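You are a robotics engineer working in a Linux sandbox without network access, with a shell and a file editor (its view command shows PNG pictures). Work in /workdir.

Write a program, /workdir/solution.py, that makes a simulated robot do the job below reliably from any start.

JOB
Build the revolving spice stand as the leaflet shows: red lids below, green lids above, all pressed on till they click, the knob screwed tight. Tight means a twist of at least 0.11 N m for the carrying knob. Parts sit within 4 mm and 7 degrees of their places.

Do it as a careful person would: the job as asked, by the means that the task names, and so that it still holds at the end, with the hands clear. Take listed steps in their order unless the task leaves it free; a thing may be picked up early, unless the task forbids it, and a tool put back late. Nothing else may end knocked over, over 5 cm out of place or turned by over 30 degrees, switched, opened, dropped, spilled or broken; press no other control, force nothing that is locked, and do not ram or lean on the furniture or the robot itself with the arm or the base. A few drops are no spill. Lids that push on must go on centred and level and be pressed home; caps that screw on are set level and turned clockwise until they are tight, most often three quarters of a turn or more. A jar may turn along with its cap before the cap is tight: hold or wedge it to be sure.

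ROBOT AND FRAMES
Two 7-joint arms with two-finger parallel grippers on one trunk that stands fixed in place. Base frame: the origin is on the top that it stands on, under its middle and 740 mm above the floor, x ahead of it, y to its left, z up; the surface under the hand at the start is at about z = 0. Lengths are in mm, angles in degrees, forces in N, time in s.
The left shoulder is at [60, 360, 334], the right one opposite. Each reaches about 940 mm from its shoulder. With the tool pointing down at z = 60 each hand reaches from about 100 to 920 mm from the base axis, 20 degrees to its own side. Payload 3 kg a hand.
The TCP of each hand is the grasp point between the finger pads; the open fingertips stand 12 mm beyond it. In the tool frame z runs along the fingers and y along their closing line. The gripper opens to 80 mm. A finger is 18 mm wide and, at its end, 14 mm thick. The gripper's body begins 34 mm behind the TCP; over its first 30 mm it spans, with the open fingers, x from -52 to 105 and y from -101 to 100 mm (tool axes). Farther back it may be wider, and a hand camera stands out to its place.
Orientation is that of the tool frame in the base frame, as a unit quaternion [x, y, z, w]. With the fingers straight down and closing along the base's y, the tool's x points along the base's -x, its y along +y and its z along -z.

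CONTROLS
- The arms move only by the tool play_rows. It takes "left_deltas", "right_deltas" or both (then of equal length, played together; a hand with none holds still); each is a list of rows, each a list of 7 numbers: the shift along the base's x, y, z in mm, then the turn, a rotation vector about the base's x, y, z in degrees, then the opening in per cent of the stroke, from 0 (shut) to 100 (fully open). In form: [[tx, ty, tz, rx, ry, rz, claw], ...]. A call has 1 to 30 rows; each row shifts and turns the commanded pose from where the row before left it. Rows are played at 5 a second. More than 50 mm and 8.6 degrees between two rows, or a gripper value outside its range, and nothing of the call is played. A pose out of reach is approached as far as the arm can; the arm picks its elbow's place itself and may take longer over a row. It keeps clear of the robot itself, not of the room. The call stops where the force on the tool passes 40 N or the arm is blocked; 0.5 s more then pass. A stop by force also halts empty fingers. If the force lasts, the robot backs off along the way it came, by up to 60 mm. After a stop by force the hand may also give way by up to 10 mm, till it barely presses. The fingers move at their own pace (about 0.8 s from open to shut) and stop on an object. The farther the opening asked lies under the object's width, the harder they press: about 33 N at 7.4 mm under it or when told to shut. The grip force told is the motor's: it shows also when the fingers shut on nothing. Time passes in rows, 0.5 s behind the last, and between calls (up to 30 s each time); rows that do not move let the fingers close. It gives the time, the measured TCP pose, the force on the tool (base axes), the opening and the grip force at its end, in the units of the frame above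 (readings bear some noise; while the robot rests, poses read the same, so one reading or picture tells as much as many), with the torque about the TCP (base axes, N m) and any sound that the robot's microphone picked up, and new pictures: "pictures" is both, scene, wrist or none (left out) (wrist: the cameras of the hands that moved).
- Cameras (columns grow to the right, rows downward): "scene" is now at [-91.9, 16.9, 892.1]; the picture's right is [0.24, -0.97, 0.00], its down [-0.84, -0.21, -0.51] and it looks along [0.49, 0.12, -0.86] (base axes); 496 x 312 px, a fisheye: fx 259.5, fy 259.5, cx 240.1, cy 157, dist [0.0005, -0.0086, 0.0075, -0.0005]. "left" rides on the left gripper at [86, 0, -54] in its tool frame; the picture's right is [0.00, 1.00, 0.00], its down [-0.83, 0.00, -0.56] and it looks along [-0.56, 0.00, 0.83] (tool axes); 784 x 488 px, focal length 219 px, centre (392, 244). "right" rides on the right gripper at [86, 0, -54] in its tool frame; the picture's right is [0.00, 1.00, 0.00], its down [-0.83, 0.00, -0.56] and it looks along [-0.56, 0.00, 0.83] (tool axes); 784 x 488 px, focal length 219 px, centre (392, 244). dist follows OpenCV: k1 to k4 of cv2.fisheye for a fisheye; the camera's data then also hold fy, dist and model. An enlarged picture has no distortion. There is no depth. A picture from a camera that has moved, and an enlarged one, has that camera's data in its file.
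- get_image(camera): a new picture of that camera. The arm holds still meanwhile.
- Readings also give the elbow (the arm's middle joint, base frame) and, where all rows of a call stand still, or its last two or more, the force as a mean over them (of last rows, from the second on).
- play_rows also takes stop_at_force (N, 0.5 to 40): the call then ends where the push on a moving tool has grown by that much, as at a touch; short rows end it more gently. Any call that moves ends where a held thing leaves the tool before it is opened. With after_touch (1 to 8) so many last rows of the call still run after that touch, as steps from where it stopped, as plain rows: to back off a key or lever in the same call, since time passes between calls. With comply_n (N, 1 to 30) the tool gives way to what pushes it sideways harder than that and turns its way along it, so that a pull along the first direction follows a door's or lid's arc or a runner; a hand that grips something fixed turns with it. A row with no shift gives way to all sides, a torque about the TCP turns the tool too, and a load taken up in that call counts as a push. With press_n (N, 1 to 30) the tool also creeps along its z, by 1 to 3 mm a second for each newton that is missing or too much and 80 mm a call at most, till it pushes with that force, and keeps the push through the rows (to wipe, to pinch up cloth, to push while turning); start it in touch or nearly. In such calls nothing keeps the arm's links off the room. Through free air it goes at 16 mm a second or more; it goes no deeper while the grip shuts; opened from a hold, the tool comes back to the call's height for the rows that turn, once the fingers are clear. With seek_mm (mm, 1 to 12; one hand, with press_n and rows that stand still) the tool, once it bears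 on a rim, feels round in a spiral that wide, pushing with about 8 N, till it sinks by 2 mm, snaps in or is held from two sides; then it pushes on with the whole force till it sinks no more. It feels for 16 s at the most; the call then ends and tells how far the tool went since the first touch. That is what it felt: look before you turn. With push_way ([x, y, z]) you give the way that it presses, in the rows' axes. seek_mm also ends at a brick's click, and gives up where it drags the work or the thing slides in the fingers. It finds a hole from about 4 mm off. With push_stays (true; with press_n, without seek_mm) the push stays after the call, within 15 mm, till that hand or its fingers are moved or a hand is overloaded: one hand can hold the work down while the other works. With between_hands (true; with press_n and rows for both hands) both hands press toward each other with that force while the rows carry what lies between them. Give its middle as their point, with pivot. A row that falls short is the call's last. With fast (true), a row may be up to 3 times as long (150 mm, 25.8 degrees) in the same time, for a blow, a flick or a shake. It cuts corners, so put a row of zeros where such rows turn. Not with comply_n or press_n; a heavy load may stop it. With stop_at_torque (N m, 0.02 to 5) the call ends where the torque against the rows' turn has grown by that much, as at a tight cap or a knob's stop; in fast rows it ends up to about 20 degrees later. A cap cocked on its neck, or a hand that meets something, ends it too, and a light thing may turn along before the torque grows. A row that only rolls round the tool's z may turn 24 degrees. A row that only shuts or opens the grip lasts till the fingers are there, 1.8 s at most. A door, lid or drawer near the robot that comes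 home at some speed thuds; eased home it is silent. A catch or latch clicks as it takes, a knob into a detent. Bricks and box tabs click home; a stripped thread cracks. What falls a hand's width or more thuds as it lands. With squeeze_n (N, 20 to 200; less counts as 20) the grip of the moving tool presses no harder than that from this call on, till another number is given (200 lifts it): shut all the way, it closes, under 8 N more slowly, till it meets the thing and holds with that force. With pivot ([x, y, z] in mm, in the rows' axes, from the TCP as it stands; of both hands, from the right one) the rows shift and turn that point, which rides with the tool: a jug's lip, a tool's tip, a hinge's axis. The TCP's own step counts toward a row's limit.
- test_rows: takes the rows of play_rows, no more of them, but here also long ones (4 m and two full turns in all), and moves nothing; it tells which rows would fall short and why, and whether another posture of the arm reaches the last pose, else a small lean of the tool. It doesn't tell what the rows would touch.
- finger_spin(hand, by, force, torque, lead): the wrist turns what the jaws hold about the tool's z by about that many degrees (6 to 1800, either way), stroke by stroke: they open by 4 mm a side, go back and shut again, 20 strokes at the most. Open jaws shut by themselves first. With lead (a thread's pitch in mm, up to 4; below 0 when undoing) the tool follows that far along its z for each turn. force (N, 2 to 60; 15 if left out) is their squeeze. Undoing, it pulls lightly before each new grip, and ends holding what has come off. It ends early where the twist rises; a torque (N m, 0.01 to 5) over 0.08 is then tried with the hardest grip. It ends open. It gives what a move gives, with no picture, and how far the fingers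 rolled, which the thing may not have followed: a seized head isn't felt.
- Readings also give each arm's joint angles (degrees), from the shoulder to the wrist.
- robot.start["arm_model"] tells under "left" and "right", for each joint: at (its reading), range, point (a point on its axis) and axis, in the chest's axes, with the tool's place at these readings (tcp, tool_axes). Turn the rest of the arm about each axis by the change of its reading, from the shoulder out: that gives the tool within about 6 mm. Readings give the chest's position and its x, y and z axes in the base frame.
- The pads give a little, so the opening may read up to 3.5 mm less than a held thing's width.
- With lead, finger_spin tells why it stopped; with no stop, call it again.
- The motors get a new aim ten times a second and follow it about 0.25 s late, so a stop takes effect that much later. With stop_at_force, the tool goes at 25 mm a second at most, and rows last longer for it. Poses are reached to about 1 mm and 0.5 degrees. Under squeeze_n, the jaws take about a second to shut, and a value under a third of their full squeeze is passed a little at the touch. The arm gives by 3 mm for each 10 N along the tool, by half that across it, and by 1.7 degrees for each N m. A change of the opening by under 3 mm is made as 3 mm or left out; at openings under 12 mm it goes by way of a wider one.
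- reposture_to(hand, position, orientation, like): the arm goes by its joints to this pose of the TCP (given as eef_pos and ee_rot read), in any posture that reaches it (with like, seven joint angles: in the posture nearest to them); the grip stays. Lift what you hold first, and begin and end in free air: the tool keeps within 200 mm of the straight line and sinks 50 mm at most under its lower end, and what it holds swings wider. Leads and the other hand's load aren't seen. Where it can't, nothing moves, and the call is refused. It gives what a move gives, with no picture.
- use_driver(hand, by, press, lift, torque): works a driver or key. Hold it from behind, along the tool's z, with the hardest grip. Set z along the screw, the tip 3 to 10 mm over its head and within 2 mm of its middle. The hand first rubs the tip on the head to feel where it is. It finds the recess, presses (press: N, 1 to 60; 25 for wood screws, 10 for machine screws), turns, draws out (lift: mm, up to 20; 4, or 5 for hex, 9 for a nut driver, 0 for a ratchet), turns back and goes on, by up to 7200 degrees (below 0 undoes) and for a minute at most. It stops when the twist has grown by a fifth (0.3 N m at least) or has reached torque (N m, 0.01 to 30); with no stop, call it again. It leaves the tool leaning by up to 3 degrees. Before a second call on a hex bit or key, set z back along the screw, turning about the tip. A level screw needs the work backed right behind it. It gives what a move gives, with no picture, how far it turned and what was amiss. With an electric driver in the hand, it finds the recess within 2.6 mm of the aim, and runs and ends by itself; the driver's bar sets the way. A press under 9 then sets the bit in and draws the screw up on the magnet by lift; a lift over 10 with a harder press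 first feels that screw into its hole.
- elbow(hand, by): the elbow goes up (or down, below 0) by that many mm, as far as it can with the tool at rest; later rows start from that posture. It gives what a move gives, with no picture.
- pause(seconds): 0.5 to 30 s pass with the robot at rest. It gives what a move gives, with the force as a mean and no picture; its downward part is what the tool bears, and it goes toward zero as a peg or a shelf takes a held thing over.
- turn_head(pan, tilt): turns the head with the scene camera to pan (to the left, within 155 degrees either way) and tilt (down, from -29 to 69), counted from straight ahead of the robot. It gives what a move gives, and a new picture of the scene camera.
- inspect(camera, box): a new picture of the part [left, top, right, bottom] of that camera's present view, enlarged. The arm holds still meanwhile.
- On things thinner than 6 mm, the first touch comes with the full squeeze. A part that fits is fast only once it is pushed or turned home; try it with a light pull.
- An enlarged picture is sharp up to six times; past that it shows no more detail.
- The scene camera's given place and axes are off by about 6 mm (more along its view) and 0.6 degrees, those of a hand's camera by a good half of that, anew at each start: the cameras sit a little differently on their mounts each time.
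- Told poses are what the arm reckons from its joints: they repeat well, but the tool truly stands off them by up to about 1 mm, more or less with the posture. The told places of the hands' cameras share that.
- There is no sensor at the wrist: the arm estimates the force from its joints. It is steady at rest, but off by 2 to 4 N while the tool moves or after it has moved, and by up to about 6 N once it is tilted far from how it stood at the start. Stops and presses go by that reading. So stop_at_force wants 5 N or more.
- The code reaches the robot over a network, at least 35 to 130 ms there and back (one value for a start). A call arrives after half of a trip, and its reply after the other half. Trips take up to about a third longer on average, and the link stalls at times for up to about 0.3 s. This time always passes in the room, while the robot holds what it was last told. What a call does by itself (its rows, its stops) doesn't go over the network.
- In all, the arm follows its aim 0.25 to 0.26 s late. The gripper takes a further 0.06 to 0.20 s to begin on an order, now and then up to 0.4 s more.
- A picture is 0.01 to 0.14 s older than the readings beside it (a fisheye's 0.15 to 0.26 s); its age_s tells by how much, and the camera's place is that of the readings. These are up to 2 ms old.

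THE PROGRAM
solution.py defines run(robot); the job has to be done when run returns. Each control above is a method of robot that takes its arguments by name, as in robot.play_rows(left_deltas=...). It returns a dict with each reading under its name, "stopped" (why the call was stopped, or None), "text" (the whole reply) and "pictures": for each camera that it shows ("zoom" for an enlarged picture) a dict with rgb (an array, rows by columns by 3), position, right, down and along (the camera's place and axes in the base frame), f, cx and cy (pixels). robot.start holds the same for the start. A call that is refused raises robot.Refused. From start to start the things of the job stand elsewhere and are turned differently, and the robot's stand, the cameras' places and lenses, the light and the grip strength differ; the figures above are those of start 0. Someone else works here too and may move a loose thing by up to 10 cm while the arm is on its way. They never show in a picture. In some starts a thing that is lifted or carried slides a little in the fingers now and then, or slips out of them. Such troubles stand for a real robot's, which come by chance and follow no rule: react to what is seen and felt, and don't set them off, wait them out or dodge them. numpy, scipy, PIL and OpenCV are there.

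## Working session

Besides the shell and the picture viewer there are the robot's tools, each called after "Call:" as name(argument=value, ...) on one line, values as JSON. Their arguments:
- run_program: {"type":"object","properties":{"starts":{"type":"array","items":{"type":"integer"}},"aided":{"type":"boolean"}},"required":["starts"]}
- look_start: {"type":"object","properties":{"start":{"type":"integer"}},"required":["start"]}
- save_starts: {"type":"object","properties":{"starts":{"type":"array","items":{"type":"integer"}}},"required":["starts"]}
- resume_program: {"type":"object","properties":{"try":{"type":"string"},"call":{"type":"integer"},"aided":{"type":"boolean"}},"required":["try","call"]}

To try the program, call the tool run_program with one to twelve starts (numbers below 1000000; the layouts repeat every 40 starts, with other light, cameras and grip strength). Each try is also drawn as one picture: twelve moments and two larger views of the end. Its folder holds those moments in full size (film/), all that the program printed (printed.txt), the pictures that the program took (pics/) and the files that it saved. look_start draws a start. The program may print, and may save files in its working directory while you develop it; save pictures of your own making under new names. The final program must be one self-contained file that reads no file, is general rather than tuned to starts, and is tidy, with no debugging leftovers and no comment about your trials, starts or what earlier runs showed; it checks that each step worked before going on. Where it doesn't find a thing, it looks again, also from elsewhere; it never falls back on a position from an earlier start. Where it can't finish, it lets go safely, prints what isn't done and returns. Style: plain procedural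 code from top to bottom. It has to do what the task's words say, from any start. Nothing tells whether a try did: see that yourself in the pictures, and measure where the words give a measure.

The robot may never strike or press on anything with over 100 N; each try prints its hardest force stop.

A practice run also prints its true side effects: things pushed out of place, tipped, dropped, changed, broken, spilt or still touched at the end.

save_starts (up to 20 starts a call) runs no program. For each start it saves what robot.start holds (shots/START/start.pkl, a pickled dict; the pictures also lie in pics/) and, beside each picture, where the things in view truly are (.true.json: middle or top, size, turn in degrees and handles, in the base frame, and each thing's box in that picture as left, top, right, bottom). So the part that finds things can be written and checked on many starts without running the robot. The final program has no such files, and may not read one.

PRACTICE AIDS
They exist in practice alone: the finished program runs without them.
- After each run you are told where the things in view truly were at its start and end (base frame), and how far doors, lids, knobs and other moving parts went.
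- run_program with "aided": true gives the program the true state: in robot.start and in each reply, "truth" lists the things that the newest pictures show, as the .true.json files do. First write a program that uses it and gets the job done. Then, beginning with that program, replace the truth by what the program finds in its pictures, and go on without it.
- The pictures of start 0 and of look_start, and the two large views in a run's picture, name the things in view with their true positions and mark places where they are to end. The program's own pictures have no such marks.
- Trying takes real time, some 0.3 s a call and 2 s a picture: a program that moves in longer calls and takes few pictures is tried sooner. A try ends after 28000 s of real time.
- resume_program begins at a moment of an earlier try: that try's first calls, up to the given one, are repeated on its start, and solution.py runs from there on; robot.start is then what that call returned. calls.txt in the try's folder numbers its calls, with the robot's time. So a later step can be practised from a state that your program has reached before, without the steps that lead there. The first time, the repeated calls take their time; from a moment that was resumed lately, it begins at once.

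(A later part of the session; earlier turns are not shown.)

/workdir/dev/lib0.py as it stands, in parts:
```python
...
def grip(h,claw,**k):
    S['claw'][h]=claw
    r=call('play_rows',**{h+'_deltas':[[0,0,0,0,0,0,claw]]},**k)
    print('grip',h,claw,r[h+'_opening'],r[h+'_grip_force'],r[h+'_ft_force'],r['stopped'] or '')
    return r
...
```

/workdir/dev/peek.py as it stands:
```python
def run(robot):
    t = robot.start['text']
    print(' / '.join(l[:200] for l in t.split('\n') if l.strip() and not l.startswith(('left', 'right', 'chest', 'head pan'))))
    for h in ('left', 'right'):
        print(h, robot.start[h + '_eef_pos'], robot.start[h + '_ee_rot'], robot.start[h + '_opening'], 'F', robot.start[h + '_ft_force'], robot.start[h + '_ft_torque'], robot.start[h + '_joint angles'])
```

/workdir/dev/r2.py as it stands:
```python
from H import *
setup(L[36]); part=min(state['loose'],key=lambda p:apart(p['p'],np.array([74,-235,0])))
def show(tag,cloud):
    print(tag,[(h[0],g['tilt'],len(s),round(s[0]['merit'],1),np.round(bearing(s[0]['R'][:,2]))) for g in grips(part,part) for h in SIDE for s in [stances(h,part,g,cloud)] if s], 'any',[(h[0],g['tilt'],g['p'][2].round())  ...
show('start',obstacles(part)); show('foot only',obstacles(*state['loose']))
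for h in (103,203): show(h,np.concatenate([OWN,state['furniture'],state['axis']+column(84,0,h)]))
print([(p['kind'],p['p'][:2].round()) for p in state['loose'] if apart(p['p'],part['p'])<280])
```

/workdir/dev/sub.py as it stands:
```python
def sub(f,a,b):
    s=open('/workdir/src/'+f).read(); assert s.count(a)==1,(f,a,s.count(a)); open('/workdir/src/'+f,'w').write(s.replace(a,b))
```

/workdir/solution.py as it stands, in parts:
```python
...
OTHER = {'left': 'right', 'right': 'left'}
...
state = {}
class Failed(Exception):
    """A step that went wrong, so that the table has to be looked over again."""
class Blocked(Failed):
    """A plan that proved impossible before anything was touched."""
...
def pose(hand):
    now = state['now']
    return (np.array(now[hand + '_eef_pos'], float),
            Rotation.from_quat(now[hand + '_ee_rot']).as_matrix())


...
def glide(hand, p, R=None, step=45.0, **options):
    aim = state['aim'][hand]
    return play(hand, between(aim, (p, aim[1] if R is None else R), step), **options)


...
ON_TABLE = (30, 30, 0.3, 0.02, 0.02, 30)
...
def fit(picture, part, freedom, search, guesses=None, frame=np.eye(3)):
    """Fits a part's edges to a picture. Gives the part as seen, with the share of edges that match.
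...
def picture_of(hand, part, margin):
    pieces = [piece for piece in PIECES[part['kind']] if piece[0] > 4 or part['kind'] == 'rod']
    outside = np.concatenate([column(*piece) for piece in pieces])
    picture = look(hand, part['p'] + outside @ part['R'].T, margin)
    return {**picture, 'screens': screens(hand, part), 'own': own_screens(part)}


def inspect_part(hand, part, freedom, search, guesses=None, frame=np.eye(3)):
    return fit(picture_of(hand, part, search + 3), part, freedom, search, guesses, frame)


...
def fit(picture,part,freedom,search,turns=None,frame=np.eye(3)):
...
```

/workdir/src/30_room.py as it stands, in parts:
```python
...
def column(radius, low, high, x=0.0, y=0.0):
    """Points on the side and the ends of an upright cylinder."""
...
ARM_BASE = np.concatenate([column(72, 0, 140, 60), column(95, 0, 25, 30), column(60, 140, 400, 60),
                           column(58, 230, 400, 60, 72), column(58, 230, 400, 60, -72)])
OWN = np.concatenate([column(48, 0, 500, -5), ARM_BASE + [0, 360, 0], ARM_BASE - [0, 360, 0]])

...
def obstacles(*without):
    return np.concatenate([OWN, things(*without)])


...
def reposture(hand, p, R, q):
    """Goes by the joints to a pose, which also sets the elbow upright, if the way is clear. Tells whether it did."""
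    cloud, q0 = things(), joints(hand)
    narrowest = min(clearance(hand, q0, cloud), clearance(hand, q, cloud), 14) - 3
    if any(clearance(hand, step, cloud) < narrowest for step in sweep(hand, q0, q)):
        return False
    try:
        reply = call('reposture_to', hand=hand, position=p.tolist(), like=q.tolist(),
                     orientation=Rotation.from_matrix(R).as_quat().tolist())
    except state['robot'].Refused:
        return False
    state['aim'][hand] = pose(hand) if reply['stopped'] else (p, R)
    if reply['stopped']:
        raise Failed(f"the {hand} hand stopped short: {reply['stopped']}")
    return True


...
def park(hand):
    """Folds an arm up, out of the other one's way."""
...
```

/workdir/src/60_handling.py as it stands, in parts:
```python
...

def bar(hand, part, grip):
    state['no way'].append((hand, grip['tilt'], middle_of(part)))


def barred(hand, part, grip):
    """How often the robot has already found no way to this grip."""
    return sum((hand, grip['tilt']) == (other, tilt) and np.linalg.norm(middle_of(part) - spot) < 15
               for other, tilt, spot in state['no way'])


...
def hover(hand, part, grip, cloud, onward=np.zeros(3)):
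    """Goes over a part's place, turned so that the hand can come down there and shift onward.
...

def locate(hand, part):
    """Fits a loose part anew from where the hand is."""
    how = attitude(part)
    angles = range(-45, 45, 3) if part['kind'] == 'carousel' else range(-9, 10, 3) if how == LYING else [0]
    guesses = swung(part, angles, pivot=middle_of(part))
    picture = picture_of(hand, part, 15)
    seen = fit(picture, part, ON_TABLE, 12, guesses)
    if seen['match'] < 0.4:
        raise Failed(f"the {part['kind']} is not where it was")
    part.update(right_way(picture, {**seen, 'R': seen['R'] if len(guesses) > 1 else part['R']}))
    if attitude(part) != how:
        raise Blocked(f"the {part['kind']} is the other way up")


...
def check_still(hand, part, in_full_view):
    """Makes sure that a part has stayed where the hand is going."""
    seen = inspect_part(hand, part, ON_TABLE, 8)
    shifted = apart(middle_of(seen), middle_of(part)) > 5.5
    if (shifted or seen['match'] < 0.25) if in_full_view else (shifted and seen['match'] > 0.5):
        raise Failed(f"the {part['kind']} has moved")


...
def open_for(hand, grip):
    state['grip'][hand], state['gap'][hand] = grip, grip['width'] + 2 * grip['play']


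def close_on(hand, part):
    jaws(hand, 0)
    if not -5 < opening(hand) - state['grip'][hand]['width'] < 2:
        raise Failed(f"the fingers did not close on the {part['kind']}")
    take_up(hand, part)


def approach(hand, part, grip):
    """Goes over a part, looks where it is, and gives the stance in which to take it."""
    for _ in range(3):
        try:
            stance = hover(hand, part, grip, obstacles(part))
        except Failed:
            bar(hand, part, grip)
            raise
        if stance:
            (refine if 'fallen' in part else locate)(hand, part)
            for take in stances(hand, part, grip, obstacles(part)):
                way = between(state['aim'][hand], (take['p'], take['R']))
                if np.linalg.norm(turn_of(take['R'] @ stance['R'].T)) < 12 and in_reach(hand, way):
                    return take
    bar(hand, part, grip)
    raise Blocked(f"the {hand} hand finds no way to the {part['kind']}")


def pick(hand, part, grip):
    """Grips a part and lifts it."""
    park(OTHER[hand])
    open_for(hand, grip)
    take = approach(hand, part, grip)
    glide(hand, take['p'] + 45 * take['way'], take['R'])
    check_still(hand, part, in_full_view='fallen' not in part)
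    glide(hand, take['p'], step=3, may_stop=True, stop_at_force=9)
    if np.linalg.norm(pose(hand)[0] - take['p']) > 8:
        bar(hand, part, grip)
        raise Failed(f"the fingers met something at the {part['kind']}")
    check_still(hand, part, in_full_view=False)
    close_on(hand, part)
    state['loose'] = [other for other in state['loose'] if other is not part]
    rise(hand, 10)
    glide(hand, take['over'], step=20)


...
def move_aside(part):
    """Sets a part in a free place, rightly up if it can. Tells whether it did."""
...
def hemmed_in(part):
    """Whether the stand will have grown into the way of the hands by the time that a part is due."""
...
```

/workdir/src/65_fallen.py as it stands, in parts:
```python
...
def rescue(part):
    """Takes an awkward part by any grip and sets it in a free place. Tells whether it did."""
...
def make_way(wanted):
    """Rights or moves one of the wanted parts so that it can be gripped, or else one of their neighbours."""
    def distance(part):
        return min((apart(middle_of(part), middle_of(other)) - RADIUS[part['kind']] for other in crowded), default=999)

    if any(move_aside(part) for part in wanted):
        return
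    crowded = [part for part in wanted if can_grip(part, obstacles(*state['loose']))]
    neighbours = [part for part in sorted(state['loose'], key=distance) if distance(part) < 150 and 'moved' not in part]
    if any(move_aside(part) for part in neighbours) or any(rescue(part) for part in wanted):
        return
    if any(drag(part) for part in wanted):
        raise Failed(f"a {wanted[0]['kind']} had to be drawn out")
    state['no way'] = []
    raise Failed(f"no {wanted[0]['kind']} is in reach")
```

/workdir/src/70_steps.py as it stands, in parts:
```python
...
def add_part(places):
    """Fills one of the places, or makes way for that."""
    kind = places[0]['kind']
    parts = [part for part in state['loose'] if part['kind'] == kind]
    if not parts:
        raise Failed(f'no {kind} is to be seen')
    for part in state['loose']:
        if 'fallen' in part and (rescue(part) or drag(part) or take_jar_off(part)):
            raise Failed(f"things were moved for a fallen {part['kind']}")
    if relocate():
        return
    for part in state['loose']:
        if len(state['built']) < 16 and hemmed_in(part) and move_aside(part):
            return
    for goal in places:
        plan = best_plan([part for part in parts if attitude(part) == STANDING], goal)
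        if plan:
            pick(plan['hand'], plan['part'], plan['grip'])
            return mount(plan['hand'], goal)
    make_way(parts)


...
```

```bash
cd /workdir/dev && python3 - <<'E'
from sub import sub
sub('30_room.py',"OWN = np.concatenate([column(48, 0, 500, -5), ARM_BASE + [0, 360, 0], ARM_BASE - [0, 360, 0]])",
 "OWN = np.concatenate([column(50, 0, 25, -5), column(34, 0, 500, -5), ARM_BASE + [0, 360, 0], ARM_BASE - [0, 360, 0]])")
sub('60_handling.py',"""def locate(hand, part):
""","""def refit(hand, part, search, guesses=None):
    \"\"\"A part on the table as the hand's camera shows it, where it was or else within search.\"\"\"
    picture = picture_of(hand, part, search + 3)
    fits = fit(picture, part, ON_TABLE, 3), fit(picture, part, ON_TABLE, search, guesses)
    return picture, max(fits, key=lambda seen: seen['match'])


def locate(hand, part):
""")
sub('60_handling.py',"""    picture = picture_of(hand, part, 15)
    seen = fit(picture, part, ON_TABLE, 12, guesses)
""","""    picture, seen = refit(hand, part, 12, guesses)
""")
sub('60_handling.py','''"""A part on the table as the hand's camera shows it, where it was or else within search."""''','''"""A picture of a part on the table, and the part as it shows there: where it was, or else within search."""''')
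sub('60_handling.py',"seen = inspect_part(hand, part, ON_TABLE, 8)","seen = refit(hand, part, 8)[1]")
sub('60_handling.py',"""        try:
            stance = hover(hand, part, grip, obstacles(part))
        except Failed:
            bar(hand, part, grip)
            raise
""","""        stance = hover(hand, part, grip, obstacles(part))
""")
sub('60_handling.py',"""    bar(hand, part, grip)
    raise Blocked(f"the {hand} hand finds no way""","""    raise Blocked(f"the {hand} hand finds no way""")
sub('60_handling.py','''    """Grips a part and lifts it."""
    park(OTHER[hand])
    open_for(hand, grip)
    take = approach(hand, part, grip)
    glide(hand, take['p'] + 45 * take['way'], take['R'])
    check_still(hand, part, in_full_view='fallen' not in part)
    glide(hand, take['p'], step=3, may_stop=True, stop_at_force=9)
    if np.linalg.norm(pose(hand)[0] - take['p']) > 8:
        bar(hand, part, grip)
        raise Failed(f"the fingers met something at the {part['kind']}")
    check_still(hand, part, in_full_view=False)
    close_on(hand, part)
''','''    """Grips a part and lifts it. A grip that fails is not used again while the part stays there."""
    park(OTHER[hand])
    open_for(hand, grip)
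    try:
        take = approach(hand, part, grip)
        glide(hand, take['p'] + 45 * take['way'], take['R'])
        check_still(hand, part, in_full_view='fallen' not in part)
        glide(hand, take['p'], step=3, may_stop=True, stop_at_force=9)
        if np.linalg.norm(pose(hand)[0] - take['p']) > 8:
            raise Failed(f"the fingers met something at the {part['kind']}")
        check_still(hand, part, in_full_view=False)
        close_on(hand, part)
    except Failed:
        bar(hand, part, grip)
        raise
''')
sub('60_handling.py','''"""How often the robot has already found no way to this grip."""''','''"""How often this grip has already failed here."""''')
sub('65_fallen.py','''    """Rights or moves one of the wanted parts so that it can be gripped, or else one of their neighbours."""
''','''    """Rights or moves one of the wanted parts, or else one of their neighbours. Tells whether it did."""
''')
sub('65_fallen.py','''    if any(move_aside(part) for part in wanted):
        return
''','''    if any(move_aside(part) for part in wanted):
        return True
''')
sub('65_fallen.py','''any(rescue(part) for part in wanted):
        return
''','''any(rescue(part) for part in wanted):
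        return True
''')
sub('65_fallen.py','''    state['no way'] = []
    raise Failed(f"no {wanted[0]['kind']} is in reach")
''','''    return False
''')
sub('70_steps.py','''        if len(state['built']) < 16 and hemmed_in(part) and move_aside(part):
            return
''','''        if len(state['built']) < 16 and hemmed_in(part):
            if move_aside(part) if 'stuck' in part else make_way([part]):
                return
            part['stuck'] = True
''')
sub('70_steps.py','''    make_way(parts)
''','''    if not make_way(parts):
        state['no way'] = []
        raise Failed(f'no {kind} is in reach')
''')
E
python3 r2.py | sed 's/np.float64//g' | cut -c1-260; cd ..; sed -n 1318,1346p runs/072_start36/calls.txt | awk '{printf "%s:%s:%s ",$1,$2,substr($4,1,4)}'; cp dev/peek.py solution.py
```

```text
start [('r', 65, 1, (9.7), (-120.0)), ('r', 75, 1, (10.3), (-120.0))] any [('r', 60, (49.0)), ('r', 60, (33.0)), ('l', 60, (49.0)), ('r', 60, (49.0)), ('r', 60, (33.0)), ('l', 60, (49.0))]
foot only [('r', 65, 1, (9.7), (-120.0)), ('r', 75, 1, (10.3), (-120.0))] any [('r', 60, (49.0)), ('r', 60, (33.0)), ('l', 60, (49.0)), ('r', 60, (49.0)), ('r', 60, (33.0)), ('l', 60, (49.0))]
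103 [('r', 65, 1, (9.7), (-120.0))] any [('r', 60, (49.0)), ('r', 60, (33.0)), ('l', 60, (49.0)), ('r', 60, (49.0)), ('r', 60, (33.0)), ('l', 60, (49.0)), ('l', 60, (33.0))]
203 [] any []
[('red lid', array([ 215., -183.])), ('red lid', array([ 296., -192.])), ('green lid', array([147.,   9.])), ('spacer', array([ 313., -276.])), ('jar', array([ 261., -350.])), ('jar', array([ 185., -307.])), ('jar', array([  74., -235.]))]
1318:1634.9:insp 1319:1640.5:test 1320:1646.7:play 1321:1646.8:insp 1322:1646.9:test 1323:1647.7:play 1324:1647.8:insp 1325:1651.6:play 1326:1651.7:insp 1327:1652.8:play 1328:1653.6:play 1329:1655.0:play 1330:1655.2:test 1331:1660.8:play 1332:1661.6:play 1333:1662.7:test 1334:1666.9:play 1335:1669.3:repo 1336:1669.4:insp 1337:1670.8:play 1338:1673.0:play 1339:1674.0:play 1340:1675.4:play 1341:1675.5:test 1342:1681.1:play 1343:1682.8:repo 1344:1682.9:test 1345:1685.7:play 1346:1685.8:get_ 
```

```bash
cd /workdir; ls; ls src dev; cat build.sh; wc -l src/*.py; diff -r src src_bak12 | head -150
```

```text
build.sh
dev
pics
runs
shots
solution.py
src
src_bak10
src_bak11
src_bak12
src_bak3
src_bak4
src_bak5
src_bak6
src_bak7
src_bak8
src_bak9
start0
tmp
dev:
H.py
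S.py
c1.py
c2.py
c3.py
c4.py
c5.py
c6.py
dbg.py
drop.py
e.py
e1.py
e10.py
e11.py
e12.py
e2.py
e3.py
e4.py
e5.py
e6.py
e7.py
e8.py
e9.py
e_ends.py
e_flip.py
ends.py
f1.py
f10.py
f11.py
f12.py
f2.py
f3.py
f4.py
f5.py
f6.py
f7.py
f8.py
f9.py
fitdim.py
kin.py
lay
lib0.py
names.py
none.py
o1.py
o2.py
o3.py
o4.py
peek.py
q.py
r1.py
r2.py
res.sh
show.py
slides.py
stop.py
sub.py
sum.py
sv.py
sv2.py
sv3.py
sv4.py
sv5.py
sv6.py
sv7.py
sv8.py
t.sh
tr.sh
u.py
v1.py
v2.py
why.py

src:
00_head.py
05_parts.py
10_geometry.py
20_robot.py
30_room.py
40_vision.py
50_survey.py
60_handling.py
65_fallen.py
67_site.py
70_steps.py
80_begin.py
#!/bin/bash
# build.sh [experiment.py [state.pkl]]
cd /workdir
if [ -z "$1" ]; then cat src/*.py > solution.py; exit; fi
cat src/*.py dev/dbg.py > solution.py
if [ -n "$2" ]; then python3 -c "
import sys,base64,zlib
print('BLOB=%r'%base64.b64encode(zlib.compress(open('$2','rb').read())))" >> solution.py; fi
cat $1 >> solution.py
python3 -c "import ast;ast.parse(open('solution.py').read())"
   35 src/00_head.py
   53 src/05_parts.py
  105 src/10_geometry.py
   93 src/20_robot.py
  195 src/30_room.py
  283 src/40_vision.py
  237 src/50_survey.py
  369 src/60_handling.py
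  199 src/65_fallen.py
   76 src/67_site.py
  268 src/70_steps.py
   80 src/80_begin.py
 1993 total
diff -r src/30_room.py src_bak12/30_room.py
24,27c24
< OWN = np.concatenate([column(50, 0, 25, -5), column(34, 0, 500, -5), ARM_BASE + [0, 360, 0], ARM_BASE - [0, 360, 0]])
< 
< # Points on the zones round the bases that the robot itself keeps its hands out of.
< KEEP_OUT = np.concatenate([column(95, 0, 350, 60, y) for y in (360, -360)])
---
> OWN = np.concatenate([column(48, 0, 500, -5), ARM_BASE + [0, 360, 0], ARM_BASE - [0, 360, 0]])
diff -r src/60_handling.py src_bak12/60_handling.py
5c5
< TILTS = (0, 15, -15, 30, -30, 38, 46, 54, 65, 75)
---
> TILTS = (0, 15, -15, 30, -30, 38, 46, 54, 65)
75c75
<     close_by = np.concatenate([some[(abs(some - part['p'])[:, :2] < 260).all(1)] for some in (cloud, KEEP_OUT)])
---
>     close_by = cloud[(abs(cloud - part['p'])[:, :2] < 260).all(1)]
107c107
<     """How often this grip has already failed here."""
---
>     """How often the robot has already found no way to this grip."""
149,155d148
< def refit(hand, part, search, guesses=None):
<     """A picture of a part on the table, and the part as it shows there: where it was, or else within search."""
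<     picture = picture_of(hand, part, search + 3)
<     fits = fit(picture, part, ON_TABLE, 3), fit(picture, part, ON_TABLE, search, guesses)
<     return picture, max(fits, key=lambda seen: seen['match'])
< 
< 
161c154,155
<     picture, seen = refit(hand, part, 12, guesses)
---
>     picture = picture_of(hand, part, 15)
>     seen = fit(picture, part, ON_TABLE, 12, guesses)
181c175
<     seen = refit(hand, part, 8)[1]
---
>     seen = inspect_part(hand, part, ON_TABLE, 8)
209c203,207
<         stance = hover(hand, part, grip, obstacles(part))
---
>         try:
>             stance = hover(hand, part, grip, obstacles(part))
>         except Failed:
>             bar(hand, part, grip)
>             raise
215a214
>     bar(hand, part, grip)
220c219
<     """Grips a part and lifts it. A grip that fails is not used again while the part stays there."""
---
>     """Grips a part and lifts it."""
223,232c222,226
<     try:
<         take = approach(hand, part, grip)
<         glide(hand, take['p'] + 45 * take['way'], take['R'])
<         check_still(hand, part, in_full_view='fallen' not in part)
<         glide(hand, take['p'], step=3, may_stop=True, stop_at_force=9)
<         if np.linalg.norm(pose(hand)[0] - take['p']) > 8:
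<             raise Failed(f"the fingers met something at the {part['kind']}")
<         check_still(hand, part, in_full_view=False)
<         close_on(hand, part)
<     except Failed:
---
>     take = approach(hand, part, grip)
>     glide(hand, take['p'] + 45 * take['way'], take['R'])
>     check_still(hand, part, in_full_view='fallen' not in part)
>     glide(hand, take['p'], step=3, may_stop=True, stop_at_force=9)
>     if np.linalg.norm(pose(hand)[0] - take['p']) > 8:
234c228,230
<         raise
---
>         raise Failed(f"the fingers met something at the {part['kind']}")
>     check_still(hand, part, in_full_view=False)
>     close_on(hand, part)
diff -r src/65_fallen.py src_bak12/65_fallen.py
187c187
<     """Rights or moves one of the wanted parts, or else one of their neighbours. Tells whether it did."""
---
>     """Rights or moves one of the wanted parts so that it can be gripped, or else one of their neighbours."""
192c192
<         return True
---
>         return
196c196
<         return True
---
>         return
199c199,200
<     return False
---
>     state['no way'] = []
>     raise Failed(f"no {wanted[0]['kind']} is in reach")
diff -r src/70_steps.py src_bak12/70_steps.py
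212,215c212,213
<         if len(state['built']) < 16 and hemmed_in(part):
<             if move_aside(part) if 'stuck' in part else make_way([part]):
<                 return
<             part['stuck'] = True
---
>         if len(state['built']) < 16 and hemmed_in(part) and move_aside(part):
>             return
221,223c219
<     if not make_way(parts):
<         state['no way'] = []
<         raise Failed(f'no {kind} is in reach')
---
>     make_way(parts)
```

```bash
cd /workdir; cat src/00_head.py src/05_parts.py src/10_geometry.py src/20_robot.py src/30_room.py
```

```text
"""Builds the revolving spice stand in the order of its leaflet.

Units are mm, degrees and N. A part is a dict with its kind, the middle of its
underside p and its rotation R (z along its axis), both in the base frame.
"""
from itertools import product

import cv2
import numpy as np
from scipy import ndimage
from scipy.optimize import least_squares
from scipy.spatial import cKDTree
from scipy.spatial.distance import cdist
from scipy.spatial.transform import Rotation

SIDE = {'left': 1, 'right': -1}
OTHER = {'left': 'right', 'right': 'left'}
UP = np.array([0.0, 0.0, 1.0])
STANDING, LYING, INVERTED = range(3)
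STROKE = 80.0
JOINT_RANGE = np.array([[-164, 164], [-99, 99], [-164, 164], [6, 174],
                        [-164, 164], [-33, 179], [-209, 119]], float)
PARKED = np.array([0, -25, 0, 85, 0, 90, -45], float)

state = {}


class Failed(Exception):
    """A step that went wrong, so that the table has to be looked over again."""


class Blocked(Failed):
    """A plan that proved impossible before anything was touched."""


# ------------------------------------------------------------------- parts

# Profiles (radius, height) from the middle of the underside to the middle of the top.
LID = [(0, 0), (22.67, 0), (22.67, 16.5), (21.2, 18), (0, 18)]
PROFILE = {
    'foot': [(0, 0), (67.7, 0), (67.7, 9.3), (66, 11), (0, 11)],
    'rod': [(0, 162), (3.95, 162), (2.96, 163), (0, 163)],
    'carousel': [(0, 0), (81.85, 0), (81.85, 4.2), (0, 4.2)],
    'jar': [(0, 0), (19.7, 0), (21.9, 2.2), (21.9, 56), (18.4, 58), (18.4, 67), (17.45, 68), (0, 68)],
    'red lid': LID,
    'green lid': LID,
    'spacer': [(0, 0), (11.95, 0), (11.95, 70), (0, 70)],
    'knob': [(0, 0), (11.95, 0), (11.95, 52.5), (15.8, 56.3), (15.8, 74.1), (12.7, 77.2), (0, 77.2)],
}
RADIUS = {kind: max(r for r, _ in profile) for kind, profile in PROFILE.items()}
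HEIGHT = {kind: profile[-1][1] for kind, profile in PROFILE.items()} | {'carousel': 30.0}
COUNT = {'carousel': 2, 'red lid': 4, 'green lid': 4, 'knob': 1, 'spacer': 1, 'jar': 8}

CUP_CIRCLE, CUP_OUTSIDE, CUP_INSIDE, CUP_RIM, CUP_FLOOR = 54.0, 26.15, 24.65, 16.0, 4.2
HUB, BORE = 12.95, 4.5
CUPS = CUP_CIRCLE * np.array([[1, 0, 0], [0, 1, 0], [-1, 0, 0], [0, -1, 0]])
ROD_TOP, TIER = 163.0, 100.0

# Height of each part's underside in the lower tier; the upper one stands TIER higher.
SEAT = {'foot': 0.0, 'carousel': 20.0, 'jar': 24.2, 'red lid': 82.0, 'green lid': 82.0, 'spacer': 50.0, 'knob': 50.0}

# The parts as solid cylinders: radius, lowest and highest z, and the x and y of the axis.
PIECES = {kind: [(RADIUS[kind], 0, HEIGHT[kind], 0, 0)] for kind in PROFILE} | {
    'foot': [(68, 0, 11, 0, 0), (21, 11, 20, 0, 0), (4, 20, ROD_TOP, 0, 0)],
    'carousel': [(82, 0, CUP_FLOOR, 0, 0), (HUB, 0, 30, 0, 0), *((CUP_OUTSIDE, 0, CUP_RIM, x, y) for x, y, _ in CUPS)],
    'jar': [(22, 0, 56, 0, 0), (18.4, 56, 68, 0, 0)],
    'rod': [(4, ROD_TOP - 2, ROD_TOP, 0, 0)],
    'knob': [(12, 0, 54, 0, 0), (16, 54, 77, 0, 0)],
}

# Round edges on the parts' tops: radius, middle, reach and step in degrees from the side
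# of the eye, and 1 where the inside is the brighter.
MARKS = {
    'rod': [(3.95, 162 * UP, 180, 6, 1), (2.96, 163 * UP, 180, 6, 1)],
    'spacer': [(11.95, 70 * UP, 85, 3, 1), (BORE, 70 * UP, 180, 12, -1)],
    'jar': [(17.45, 68 * UP, 180, 4, 1), (15.9, 68 * UP, 180, 3, -1),
            (18.4, 58 * UP, 80, 3, -1), (21.9, 56 * UP, 80, 3, 1)],
    'carousel': [(BORE, 30 * UP, 180, 12, -1), (HUB, 30 * UP, 180, 6, 1)] + [
        (radius, cup + CUP_RIM * UP, 180, 6, sign)
        for cup in CUPS for radius, sign in ((CUP_OUTSIDE, 1), (CUP_INSIDE, -1))],
}

# Weights on the logarithms of red, green and blue that make a part brighter than its ground.
TINT = {'foot': (-1, -0.2, 0.7), 'knob': (-1, -0.2, 0.7), 'rod': (0.33, 0.33, 0.33),
        'carousel': (0.2, 0.3, 0.5), 'spacer': (-0.3, 0.3, 0.8), 'jar': (-1.2, 0.15, 1.65),
        'red lid': (1, -0.7, -0.3), 'green lid': (-1, 1, 0)}


# ---------------------------------------------------------------- geometry

def unit(v):
    return v / np.maximum(np.linalg.norm(v, axis=-1, keepdims=True), 1e-9)


def about(axis, angle):
    """Rotation by an angle about x (0), y (1) or z (2)."""
    c, s = np.cos(np.radians(angle)), np.sin(np.radians(angle))
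    i, j = (axis + 1) % 3, (axis + 2) % 3
    R = np.eye(3)
    R[i, i], R[i, j], R[j, i], R[j, j] = c, -s, s, c
    return R


def turn_of(R):
    return Rotation.from_matrix(R).as_rotvec(degrees=True)


def turned(vector):
    return Rotation.from_rotvec(vector, degrees=True).as_matrix()


def level(angle):
    """Level unit vector(s) at these angles from the x axis."""
    a = np.radians(angle)
    return np.stack([np.cos(a), np.sin(a), 0 * a], -1)


def bearing(v):
    return np.degrees(np.arctan2(v[..., 1], v[..., 0]))


def lean(axis):
    """Angle of a unit vector from straight up."""
    return np.degrees(np.arccos(np.clip(axis[2], -1, 1)))


def apart(a, b):
    return float(np.linalg.norm((a - b)[:2]))


def pointing(yaw, tilt=0.0):
    """Tool rotation, fingers down. The camera looks toward yaw; a tilt raises it."""
    return about(2, yaw) @ about(1, 180 + tilt)


def attitude(part):
    return round(lean(part['R'][:, 2]) / 90)


def middle_of(part):
    return part['p'] + part['R'][:, 2] * HEIGHT[part['kind']] / 2


def resting(kind, spot, how=STANDING, yaw=0.0):
    """A part on the table with its middle over a spot. Lying, it has its top toward yaw and its x downward."""
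    R = about(2, yaw) @ about(1, 85.9 if (kind, how) == ('knob', LYING) else 90 * how)
    height = HEIGHT[kind] / 2 if how != LYING else 14.5 if kind == 'knob' else RADIUS[kind]
    return {'kind': kind, 'p': spot + height * UP - R[:, 2] * HEIGHT[kind] / 2, 'R': R}


# -------------------------------------------------------------- kinematics

def shoulder(hand):
    return np.array([60.0, 360.0 * SIDE[hand], 334.0])


def forward(hand, q):
    """Tool position and rotation, elbow and wrist at these joint readings."""
    s = -SIDE[hand]
    R = about(2, s * q[0]) @ about(1, q[1]) @ about(2, s * q[2])
    elbow = shoulder(hand) + R @ [82.5, 0, 316]
    R = R @ about(1, q[3])
    wrist = elbow + R @ [-82.5, 0, 384]
    R = R @ about(2, s * q[4]) @ about(1, q[5])
    return wrist + R @ [-88, 0, 207], R @ about(2, s * q[6]), elbow, wrist


def posture(hand, p, R):
    """Joints that reach a pose with the elbow upright and room to spare, or None."""
    s = -SIDE[hand]
    q7 = np.arange(-195.0, 106.0)
    x6 = level(-s * q7) @ R.T
    y6 = np.cross(R[:, 2], x6)
    span = p - 207 * R[:, 2] + 88 * x6 - shoulder(hand)
    length = np.linalg.norm(span, axis=1)
    upper, fore = np.hypot(316, 82.5), np.hypot(384, 82.5)
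    at_elbow = np.clip((upper ** 2 + fore ** 2 - length ** 2) / (2 * upper * fore), -1, 1)
    at_shoulder = np.clip((upper ** 2 + length ** 2 - fore ** 2) / (2 * upper * length), -1, 1)
    q1 = bearing(span)
    q2 = np.arccos(span[:, 2] / length) - np.arccos(at_shoulder) - np.arctan2(82.5, 316)
    q4 = np.pi - np.arccos(at_elbow) + np.arctan2(82.5, 316) + np.arctan2(82.5, 384)
    forearm = level(q1) * np.sin(q2 + q4)[:, None] + UP * np.cos(q2 + q4)[:, None]
    y4 = level(q1 + 90)
    q5 = np.arctan2((np.cross(y4, y6) * forearm).sum(1), (y4 * y6).sum(1))
    q6 = np.arctan2(-(forearm * x6).sum(1), forearm @ R[:, 2])
    q = np.stack([s * q1, *np.degrees([q2, 0 * q2, q4, s * q5, q6]), q7], 1)
    good = ((q > JOINT_RANGE[:, 0] + 3) & (q < JOINT_RANGE[:, 1] - 3)).all(1)
    good &= (length < upper + fore - 15) & (abs(q[:, 0]) < 125) & (abs(q[:, 4]) < 110)
    miss = abs((forearm * y6).sum(1))
    good &= miss < 0.012
    return q[np.where(good, miss + abs(q5) / 30, 1).argmin()] if good.any() else None


# ------------------------------------------------------------- robot calls

def call(control, **arguments):
    reply = getattr(state['robot'], control)(**arguments)
    state['now'].update(reply)
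    state['snaps'] += 'snap' in reply['text']
    return reply


def pose(hand):
    now = state['now']
    return (np.array(now[hand + '_eef_pos'], float),
            Rotation.from_quat(now[hand + '_ee_rot']).as_matrix())


def joints(hand):
    return np.array(state['now'][hand + '_joint angles'], float)


def opening(hand):
    return state['now'][hand + '_opening']


def carried(hand):
    """The part that a hand holds, in the base frame, or None."""
    load = state['load'][hand]
    p, R = pose(hand)
    return load and {**load, 'p': p + R @ load['p'], 'R': R @ load['R']}


def height_of(hand):
    return carried(hand)['p'][2]


def take_up(hand, part):
    """Notes where a part sits in the hand."""
    p, R = pose(hand)
    state['load'][hand] = {'kind': part['kind'], 'p': (part['p'] - p) @ R, 'R': R.T @ part['R']}


def between(a, b, step=45.0, turn=8.0):
    """Poses on the straight way from pose a to pose b."""
    shift, spin = b[0] - a[0], turn_of(b[1] @ a[1].T)
    n = int(np.ceil(max(np.linalg.norm(shift) / step, np.linalg.norm(spin) / turn, 1)))
    return [(a[0] + shift * i / n, turned(spin * i / n) @ a[1]) for i in range(1, n + 1)]


def rows_for(hand, poses):
    """Rows through the poses, in the tenths that the robot plays, and the pose where they end."""
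    p, R = state['aim'][hand]
    rows = []
    for next_p, next_R in poses:
        shift, turn = np.round(next_p - p, 1), np.round(turn_of(next_R @ R.T), 1)
        rows.append([*shift.tolist(), *turn.tolist(), 100 * state['gap'][hand] / STROKE])
        p, R = p + shift, turned(turn) @ R
    return rows, (p, R)


def in_reach(hand, poses):
    stride = int(np.ceil(len(poses) / 30))
    rows = rows_for(hand, poses[::-1][::stride][::-1])[0]
    return 'fall short' not in call('test_rows', **{hand + '_deltas': rows})['text']


def play(hand, poses, may_stop=False, **options):
    """Moves through the poses and gives the last reply."""
    for i in range(0, len(poses), 30):
        rows, end = rows_for(hand, poses[i:i + 30])
        reply = call('play_rows', **{hand + '_deltas': rows}, **options)
        strayed = np.linalg.norm(pose(hand)[0] - end[0]) > 6 and 'stop_at_force' not in options
        state['aim'][hand] = pose(hand) if reply['stopped'] or strayed else end
        if state['load'][hand] and opening(hand) < state['grip'][hand]['width'] - 8:
            state['load'][hand] = None
            raise Failed(f'the {hand} hand lost its load')
        if not may_stop and (reply['stopped'] or strayed):
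            raise Failed(f"the {hand} hand stopped short: {reply['stopped'] or 'it strayed from its way'}")
        if reply['stopped']:
            break
    return reply


def glide(hand, p, R=None, step=45.0, **options):
    aim = state['aim'][hand]
    return play(hand, between(aim, (p, aim[1] if R is None else R), step), **options)


def rise(hand, by, step=45.0, **options):
    return glide(hand, state['aim'][hand][0] + by * UP, step=step, **options)


def jaws(hand, gap, **options):
    state['gap'][hand] = float(np.clip(gap, 0, STROKE))
    return play(hand, [state['aim'][hand]], **options)
# ---------------------------------------------------------- keeping clear

# The hand as rounded boxes in the tool frame: middle, half sizes, corner radius about z.
HAND = np.array([[0, 0, -49, 20, 103, 15, 8], [0, 0, -82, 27, 104, 18, 15],
                 [-41, 0, -64, 11, 18, 22, 0], [95, 0, -66, 21, 17, 21, 0],
                 [54, 0, -84, 26, 9, 12, 0], [0, 0, -180, 44, 44, 80, 44],
                 [0, -62, -140, 30, 30, 24, 22], [0, 75, -118, 12, 32, 14, 8]], float)
CORNERS = np.array([[x, y, z] for x in (-1, 1) for y in (-1, 1) for z in (-1, 1)], float)
HAND_CORNERS = (HAND[:, None, :3] + HAND[:, None, 3:6] * CORNERS).reshape(-1, 3)


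def column(radius, low, high, x=0.0, y=0.0):
    """Points on the side and the ends of an upright cylinder."""
    def ring(r, z):
        return level(np.linspace(0, 360, int(0.8 * r) + 4, endpoint=False)) * r + [x, y, z]
    side = [ring(radius, z) for z in np.linspace(low, high, int((high - low) / 11) + 2)]
    ends = [ring(r, z) for r in np.arange(0, radius - 4, 10) for z in (low, high)]
    return np.concatenate(side + ends)


# Points on the robot's trunk and on the bases of its arms.
ARM_BASE = np.concatenate([column(72, 0, 140, 60), column(95, 0, 25, 30), column(60, 140, 400, 60),
                           column(58, 230, 400, 60, 72), column(58, 230, 400, 60, -72)])
OWN = np.concatenate([column(50, 0, 25, -5), column(34, 0, 500, -5), ARM_BASE + [0, 360, 0], ARM_BASE - [0, 360, 0]])

# Points on the zones round the bases that the robot itself keeps its hands out of.
KEEP_OUT = np.concatenate([column(95, 0, 350, 60, y) for y in (360, -360)])


def points_of(part):
    return part['p'] + np.concatenate([column(*piece) for piece in PIECES[part['kind']]]) @ part['R'].T


def standing(*without):
    return [part for part in state['loose'] + state['built'] if not any(part is other for other in without)]


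def top_of_stand():
    """The highest carousel on the stand, or its foot."""
    return [part for part in state['built'] if part['kind'] in ('foot', 'carousel')][-1]


def things(*without):
    """Points on everything that stands on the table."""
    return np.concatenate([state['furniture'], state['unknown'], *map(points_of, standing(*without))])


def obstacles(*without):
    return np.concatenate([OWN, things(*without)])


def box_gap(points, boxes):
    """Least distance from the points to rounded boxes, below zero inside one."""
    least, points = 30.0, np.ascontiguousarray(points.T)
    for box in boxes:
        d = abs(points - box[:3, None]) - box[3:6, None]
        x, y, z = d[:, (d < 30).all(0)]
        x, y = x + box[6], y + box[6]
        side = np.hypot(np.maximum(x, 0), np.maximum(y, 0)) + np.minimum(np.maximum(x, y), 0) - box[6]
        gaps = np.hypot(np.maximum(side, 0), np.maximum(z, 0)) + np.minimum(np.maximum(side, z), 0)
        least = gaps.min(initial=least)
    return least


def wall_gaps(points):
    back, right, left = state['walls']
    x, y = points[..., 0], points[..., 1]
    return np.minimum(back - x, np.minimum(y - right, left - y))


def hand_gap(p, R, gap, cloud, load=None):
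    """Clearance of the hand, opened by gap, and of its load."""
    cloud = cloud[(abs(cloud[:, 0] - p[0]) < 300) & (abs(cloud[:, 1] - p[1]) < 300) & (cloud[:, 2] > p[2] - 130)]
    fingers = [[0, s * (gap / 2 + y), z, 10, wide, 11.5, 3]
               for s in (1, -1) for y, z, wide in ((7.5, 0.5, 7.5), (15, -22.5, 13.5))]
    corners = p + HAND_CORNERS @ R.T
    least = min(box_gap((cloud - p) @ R, np.vstack([HAND, fingers])), wall_gaps(corners).min(), corners[:, 2].min())
    if load is not None:
        r, half = RADIUS[load['kind']], HEIGHT[load['kind']] / 2
        inside = ((cloud - p) @ R - load['p']) @ load['R']
        least = min(least, box_gap(inside, np.array([[0, 0, half, r, r, half, r]])))
    return least


def arm_gap(hand, q, cloud):
    """Clearance of the wrist, the forearm and the elbow, which may swing out on the way."""
    p, R, elbow, wrist = forward(hand, q)
    axle = 65 * np.cross(R[:, 2], unit(p - 207 * R[:, 2] - wrist))
    balls = np.array([wrist + axle, wrist - axle] + [wrist + f * (elbow - wrist) for f in (0, 0.25, 0.5, 1)])
    radii = np.array([58, 58, 70, 72, 72, 100])
    cloud = cloud[cloud[:, 2] > (balls[:, 2] - radii).min() - 30]
    cloud = cloud[np.hypot(*(cloud - shoulder(hand)).T[:2]) > 132]
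    return (np.min([cdist(balls, cloud).min(1, initial=200), wall_gaps(balls), balls[:, 2]], 0) - radii).min()


def clearance(hand, q, cloud):
    gap = max(opening(hand), state['gap'][hand])
    return min(hand_gap(*forward(hand, q)[:2], gap, cloud, state['load'][hand]), arm_gap(hand, q, cloud))


def sweep(hand, q0, q1):
    """Joint sets on the way from q0 to q1, a row apart."""
    for n in range(max(1, int(abs(q1 - q0).max() / 12)), 200):
        way = [q0 + (q1 - q0) * i / n for i in range(n + 1)]
        poses = [forward(hand, q) for q in way]
        if all(np.linalg.norm(a[0] - b[0]) < 44 and np.trace(a[1] @ b[1].T) > 1 + 2 * np.cos(np.radians(7.2))
               for a, b in zip(poses, poses[1:])):
            break
    return way[1:]


def reposture(hand, p, R, q):
    """Goes by the joints to a pose, which also sets the elbow upright, if the way is clear. Tells whether it did."""
    cloud, q0 = things(), joints(hand)
    narrowest = min(clearance(hand, q0, cloud), clearance(hand, q, cloud), 14) - 3
    if any(clearance(hand, step, cloud) < narrowest for step in sweep(hand, q0, q)):
        return False
    try:
        reply = call('reposture_to', hand=hand, position=p.tolist(), like=q.tolist(),
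                     orientation=Rotation.from_matrix(R).as_quat().tolist())
    except state['robot'].Refused:
        return False
    state['aim'][hand] = pose(hand) if reply['stopped'] else (p, R)
    if reply['stopped']:
        raise Failed(f"the {hand} hand stopped short: {reply['stopped']}")
    return True


def unfold(hand):
    """Gets an arm out of an awkward posture, to the nearest upright one high over the table that it has a way to."""
    spots = [shoulder(hand) + far * level(way) + z * UP
             for far, way, z in product((330, 450), range(-90, 91, 30), (0, 120))]
    postures = [posture(hand, p, pointing(yaw, tilt)) for p, yaw, tilt in product(spots, range(0, 360, 60), (0, 40))]
    postures = sorted((q for q in postures if q is not None), key=lambda q: np.linalg.norm(q - joints(hand)))
    cloud = obstacles()
    return any(clearance(hand, q, cloud) > 25 and reposture(hand, *forward(hand, q)[:2], q) for q in postures)


def raised(hand, p, R, height, pull):
    """A posture over p at that height, pulled toward the open table and drawn in or out as the arm needs."""
    p = p + pull * unit(([420, 220 * SIDE[hand], 0] - p) * [1, 1, 0])
    outward = unit((p - shoulder(hand)) * [1, 1, 0])
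    for shift in (0, 30, -30, 60, -60, 100, -100):
        q = posture(hand, np.array([p[0], p[1], max(p[2], height)]) + shift * outward, R)
        if q is not None:
            return q
    return None


def routes(hand, p, R, q, margin):
    """Ways to a pose that stay clear of everything, each as low as it can be; only their ends may be narrow."""
    cloud, here, q0 = obstacles(), state['aim'][hand], joints(hand)
    first, last = clearance(hand, q0, cloud), clearance(hand, q, cloud)
    for narrow, *pulls in product((0, 4, 9), (0, 150), (0, 150)) if last >= margin else ():
        for height in (0, 150, 210, 270, 330, 400, 480):
            stops = [raised(hand, *end, height, pull) for end, pull in zip((here, (p, R)), pulls)
                     if end[0][2] < height - 10 or pull]
            stops = [q0] + [s for s in stops if s is not None] + [q]
            way = [step for a, b in zip(stops, stops[1:]) for step in sweep(hand, a, b)]
            rows = np.arange(len(way) - 1)
            needed = np.minimum(*[min(end - 2, 3 if narrow else 20) + 2 * np.maximum(away - narrow * (end > 0), 0)
                                  for end, away in ((first, rows), (last, rows[::-1]))])
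            if all(clearance(hand, way[i], cloud) >= min(20, needed[i]) for i in sorted(rows, key=lambda i: i % 3)):
                poses = [forward(hand, step)[:2] for step in way[:-1]]
                yield [c for a, b in zip([here] + poses, poses + [(p, R)]) for c in between(a, b, 49, 8.3)]
                break


def travel(hand, p, R, then=(), q=None, margin=2.0):
    """Goes round all obstacles to a pose that is clear by margin, if the poses in then can follow.

    Tells whether it did.
    """
    q = posture(hand, p, R) if q is None else q
    for way in () if q is None else routes(hand, p, R, q, margin):
        if in_reach(hand, way + list(then)):
            play(hand, way)
            if abs(joints(hand) - q).max() > 8 and not reposture(hand, p, R, q):
                call('elbow', hand=hand, by=300)
            return True
    return False


def park(hand):
    """Folds an arm up, out of the other one's way."""
    if abs(joints(hand) - PARKED)[[1, 3, 5]].max() < 8:
        return
    p, R = forward(hand, PARKED)[:2]
    if not travel(hand, p, R, q=PARKED):
        if not unfold(hand):
            rise(hand, 60, may_stop=True)
        if not reposture(hand, p, R, PARKED) and not travel(hand, p, R, q=PARKED):
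            raise Failed(f'the {hand} hand finds no way up')
```

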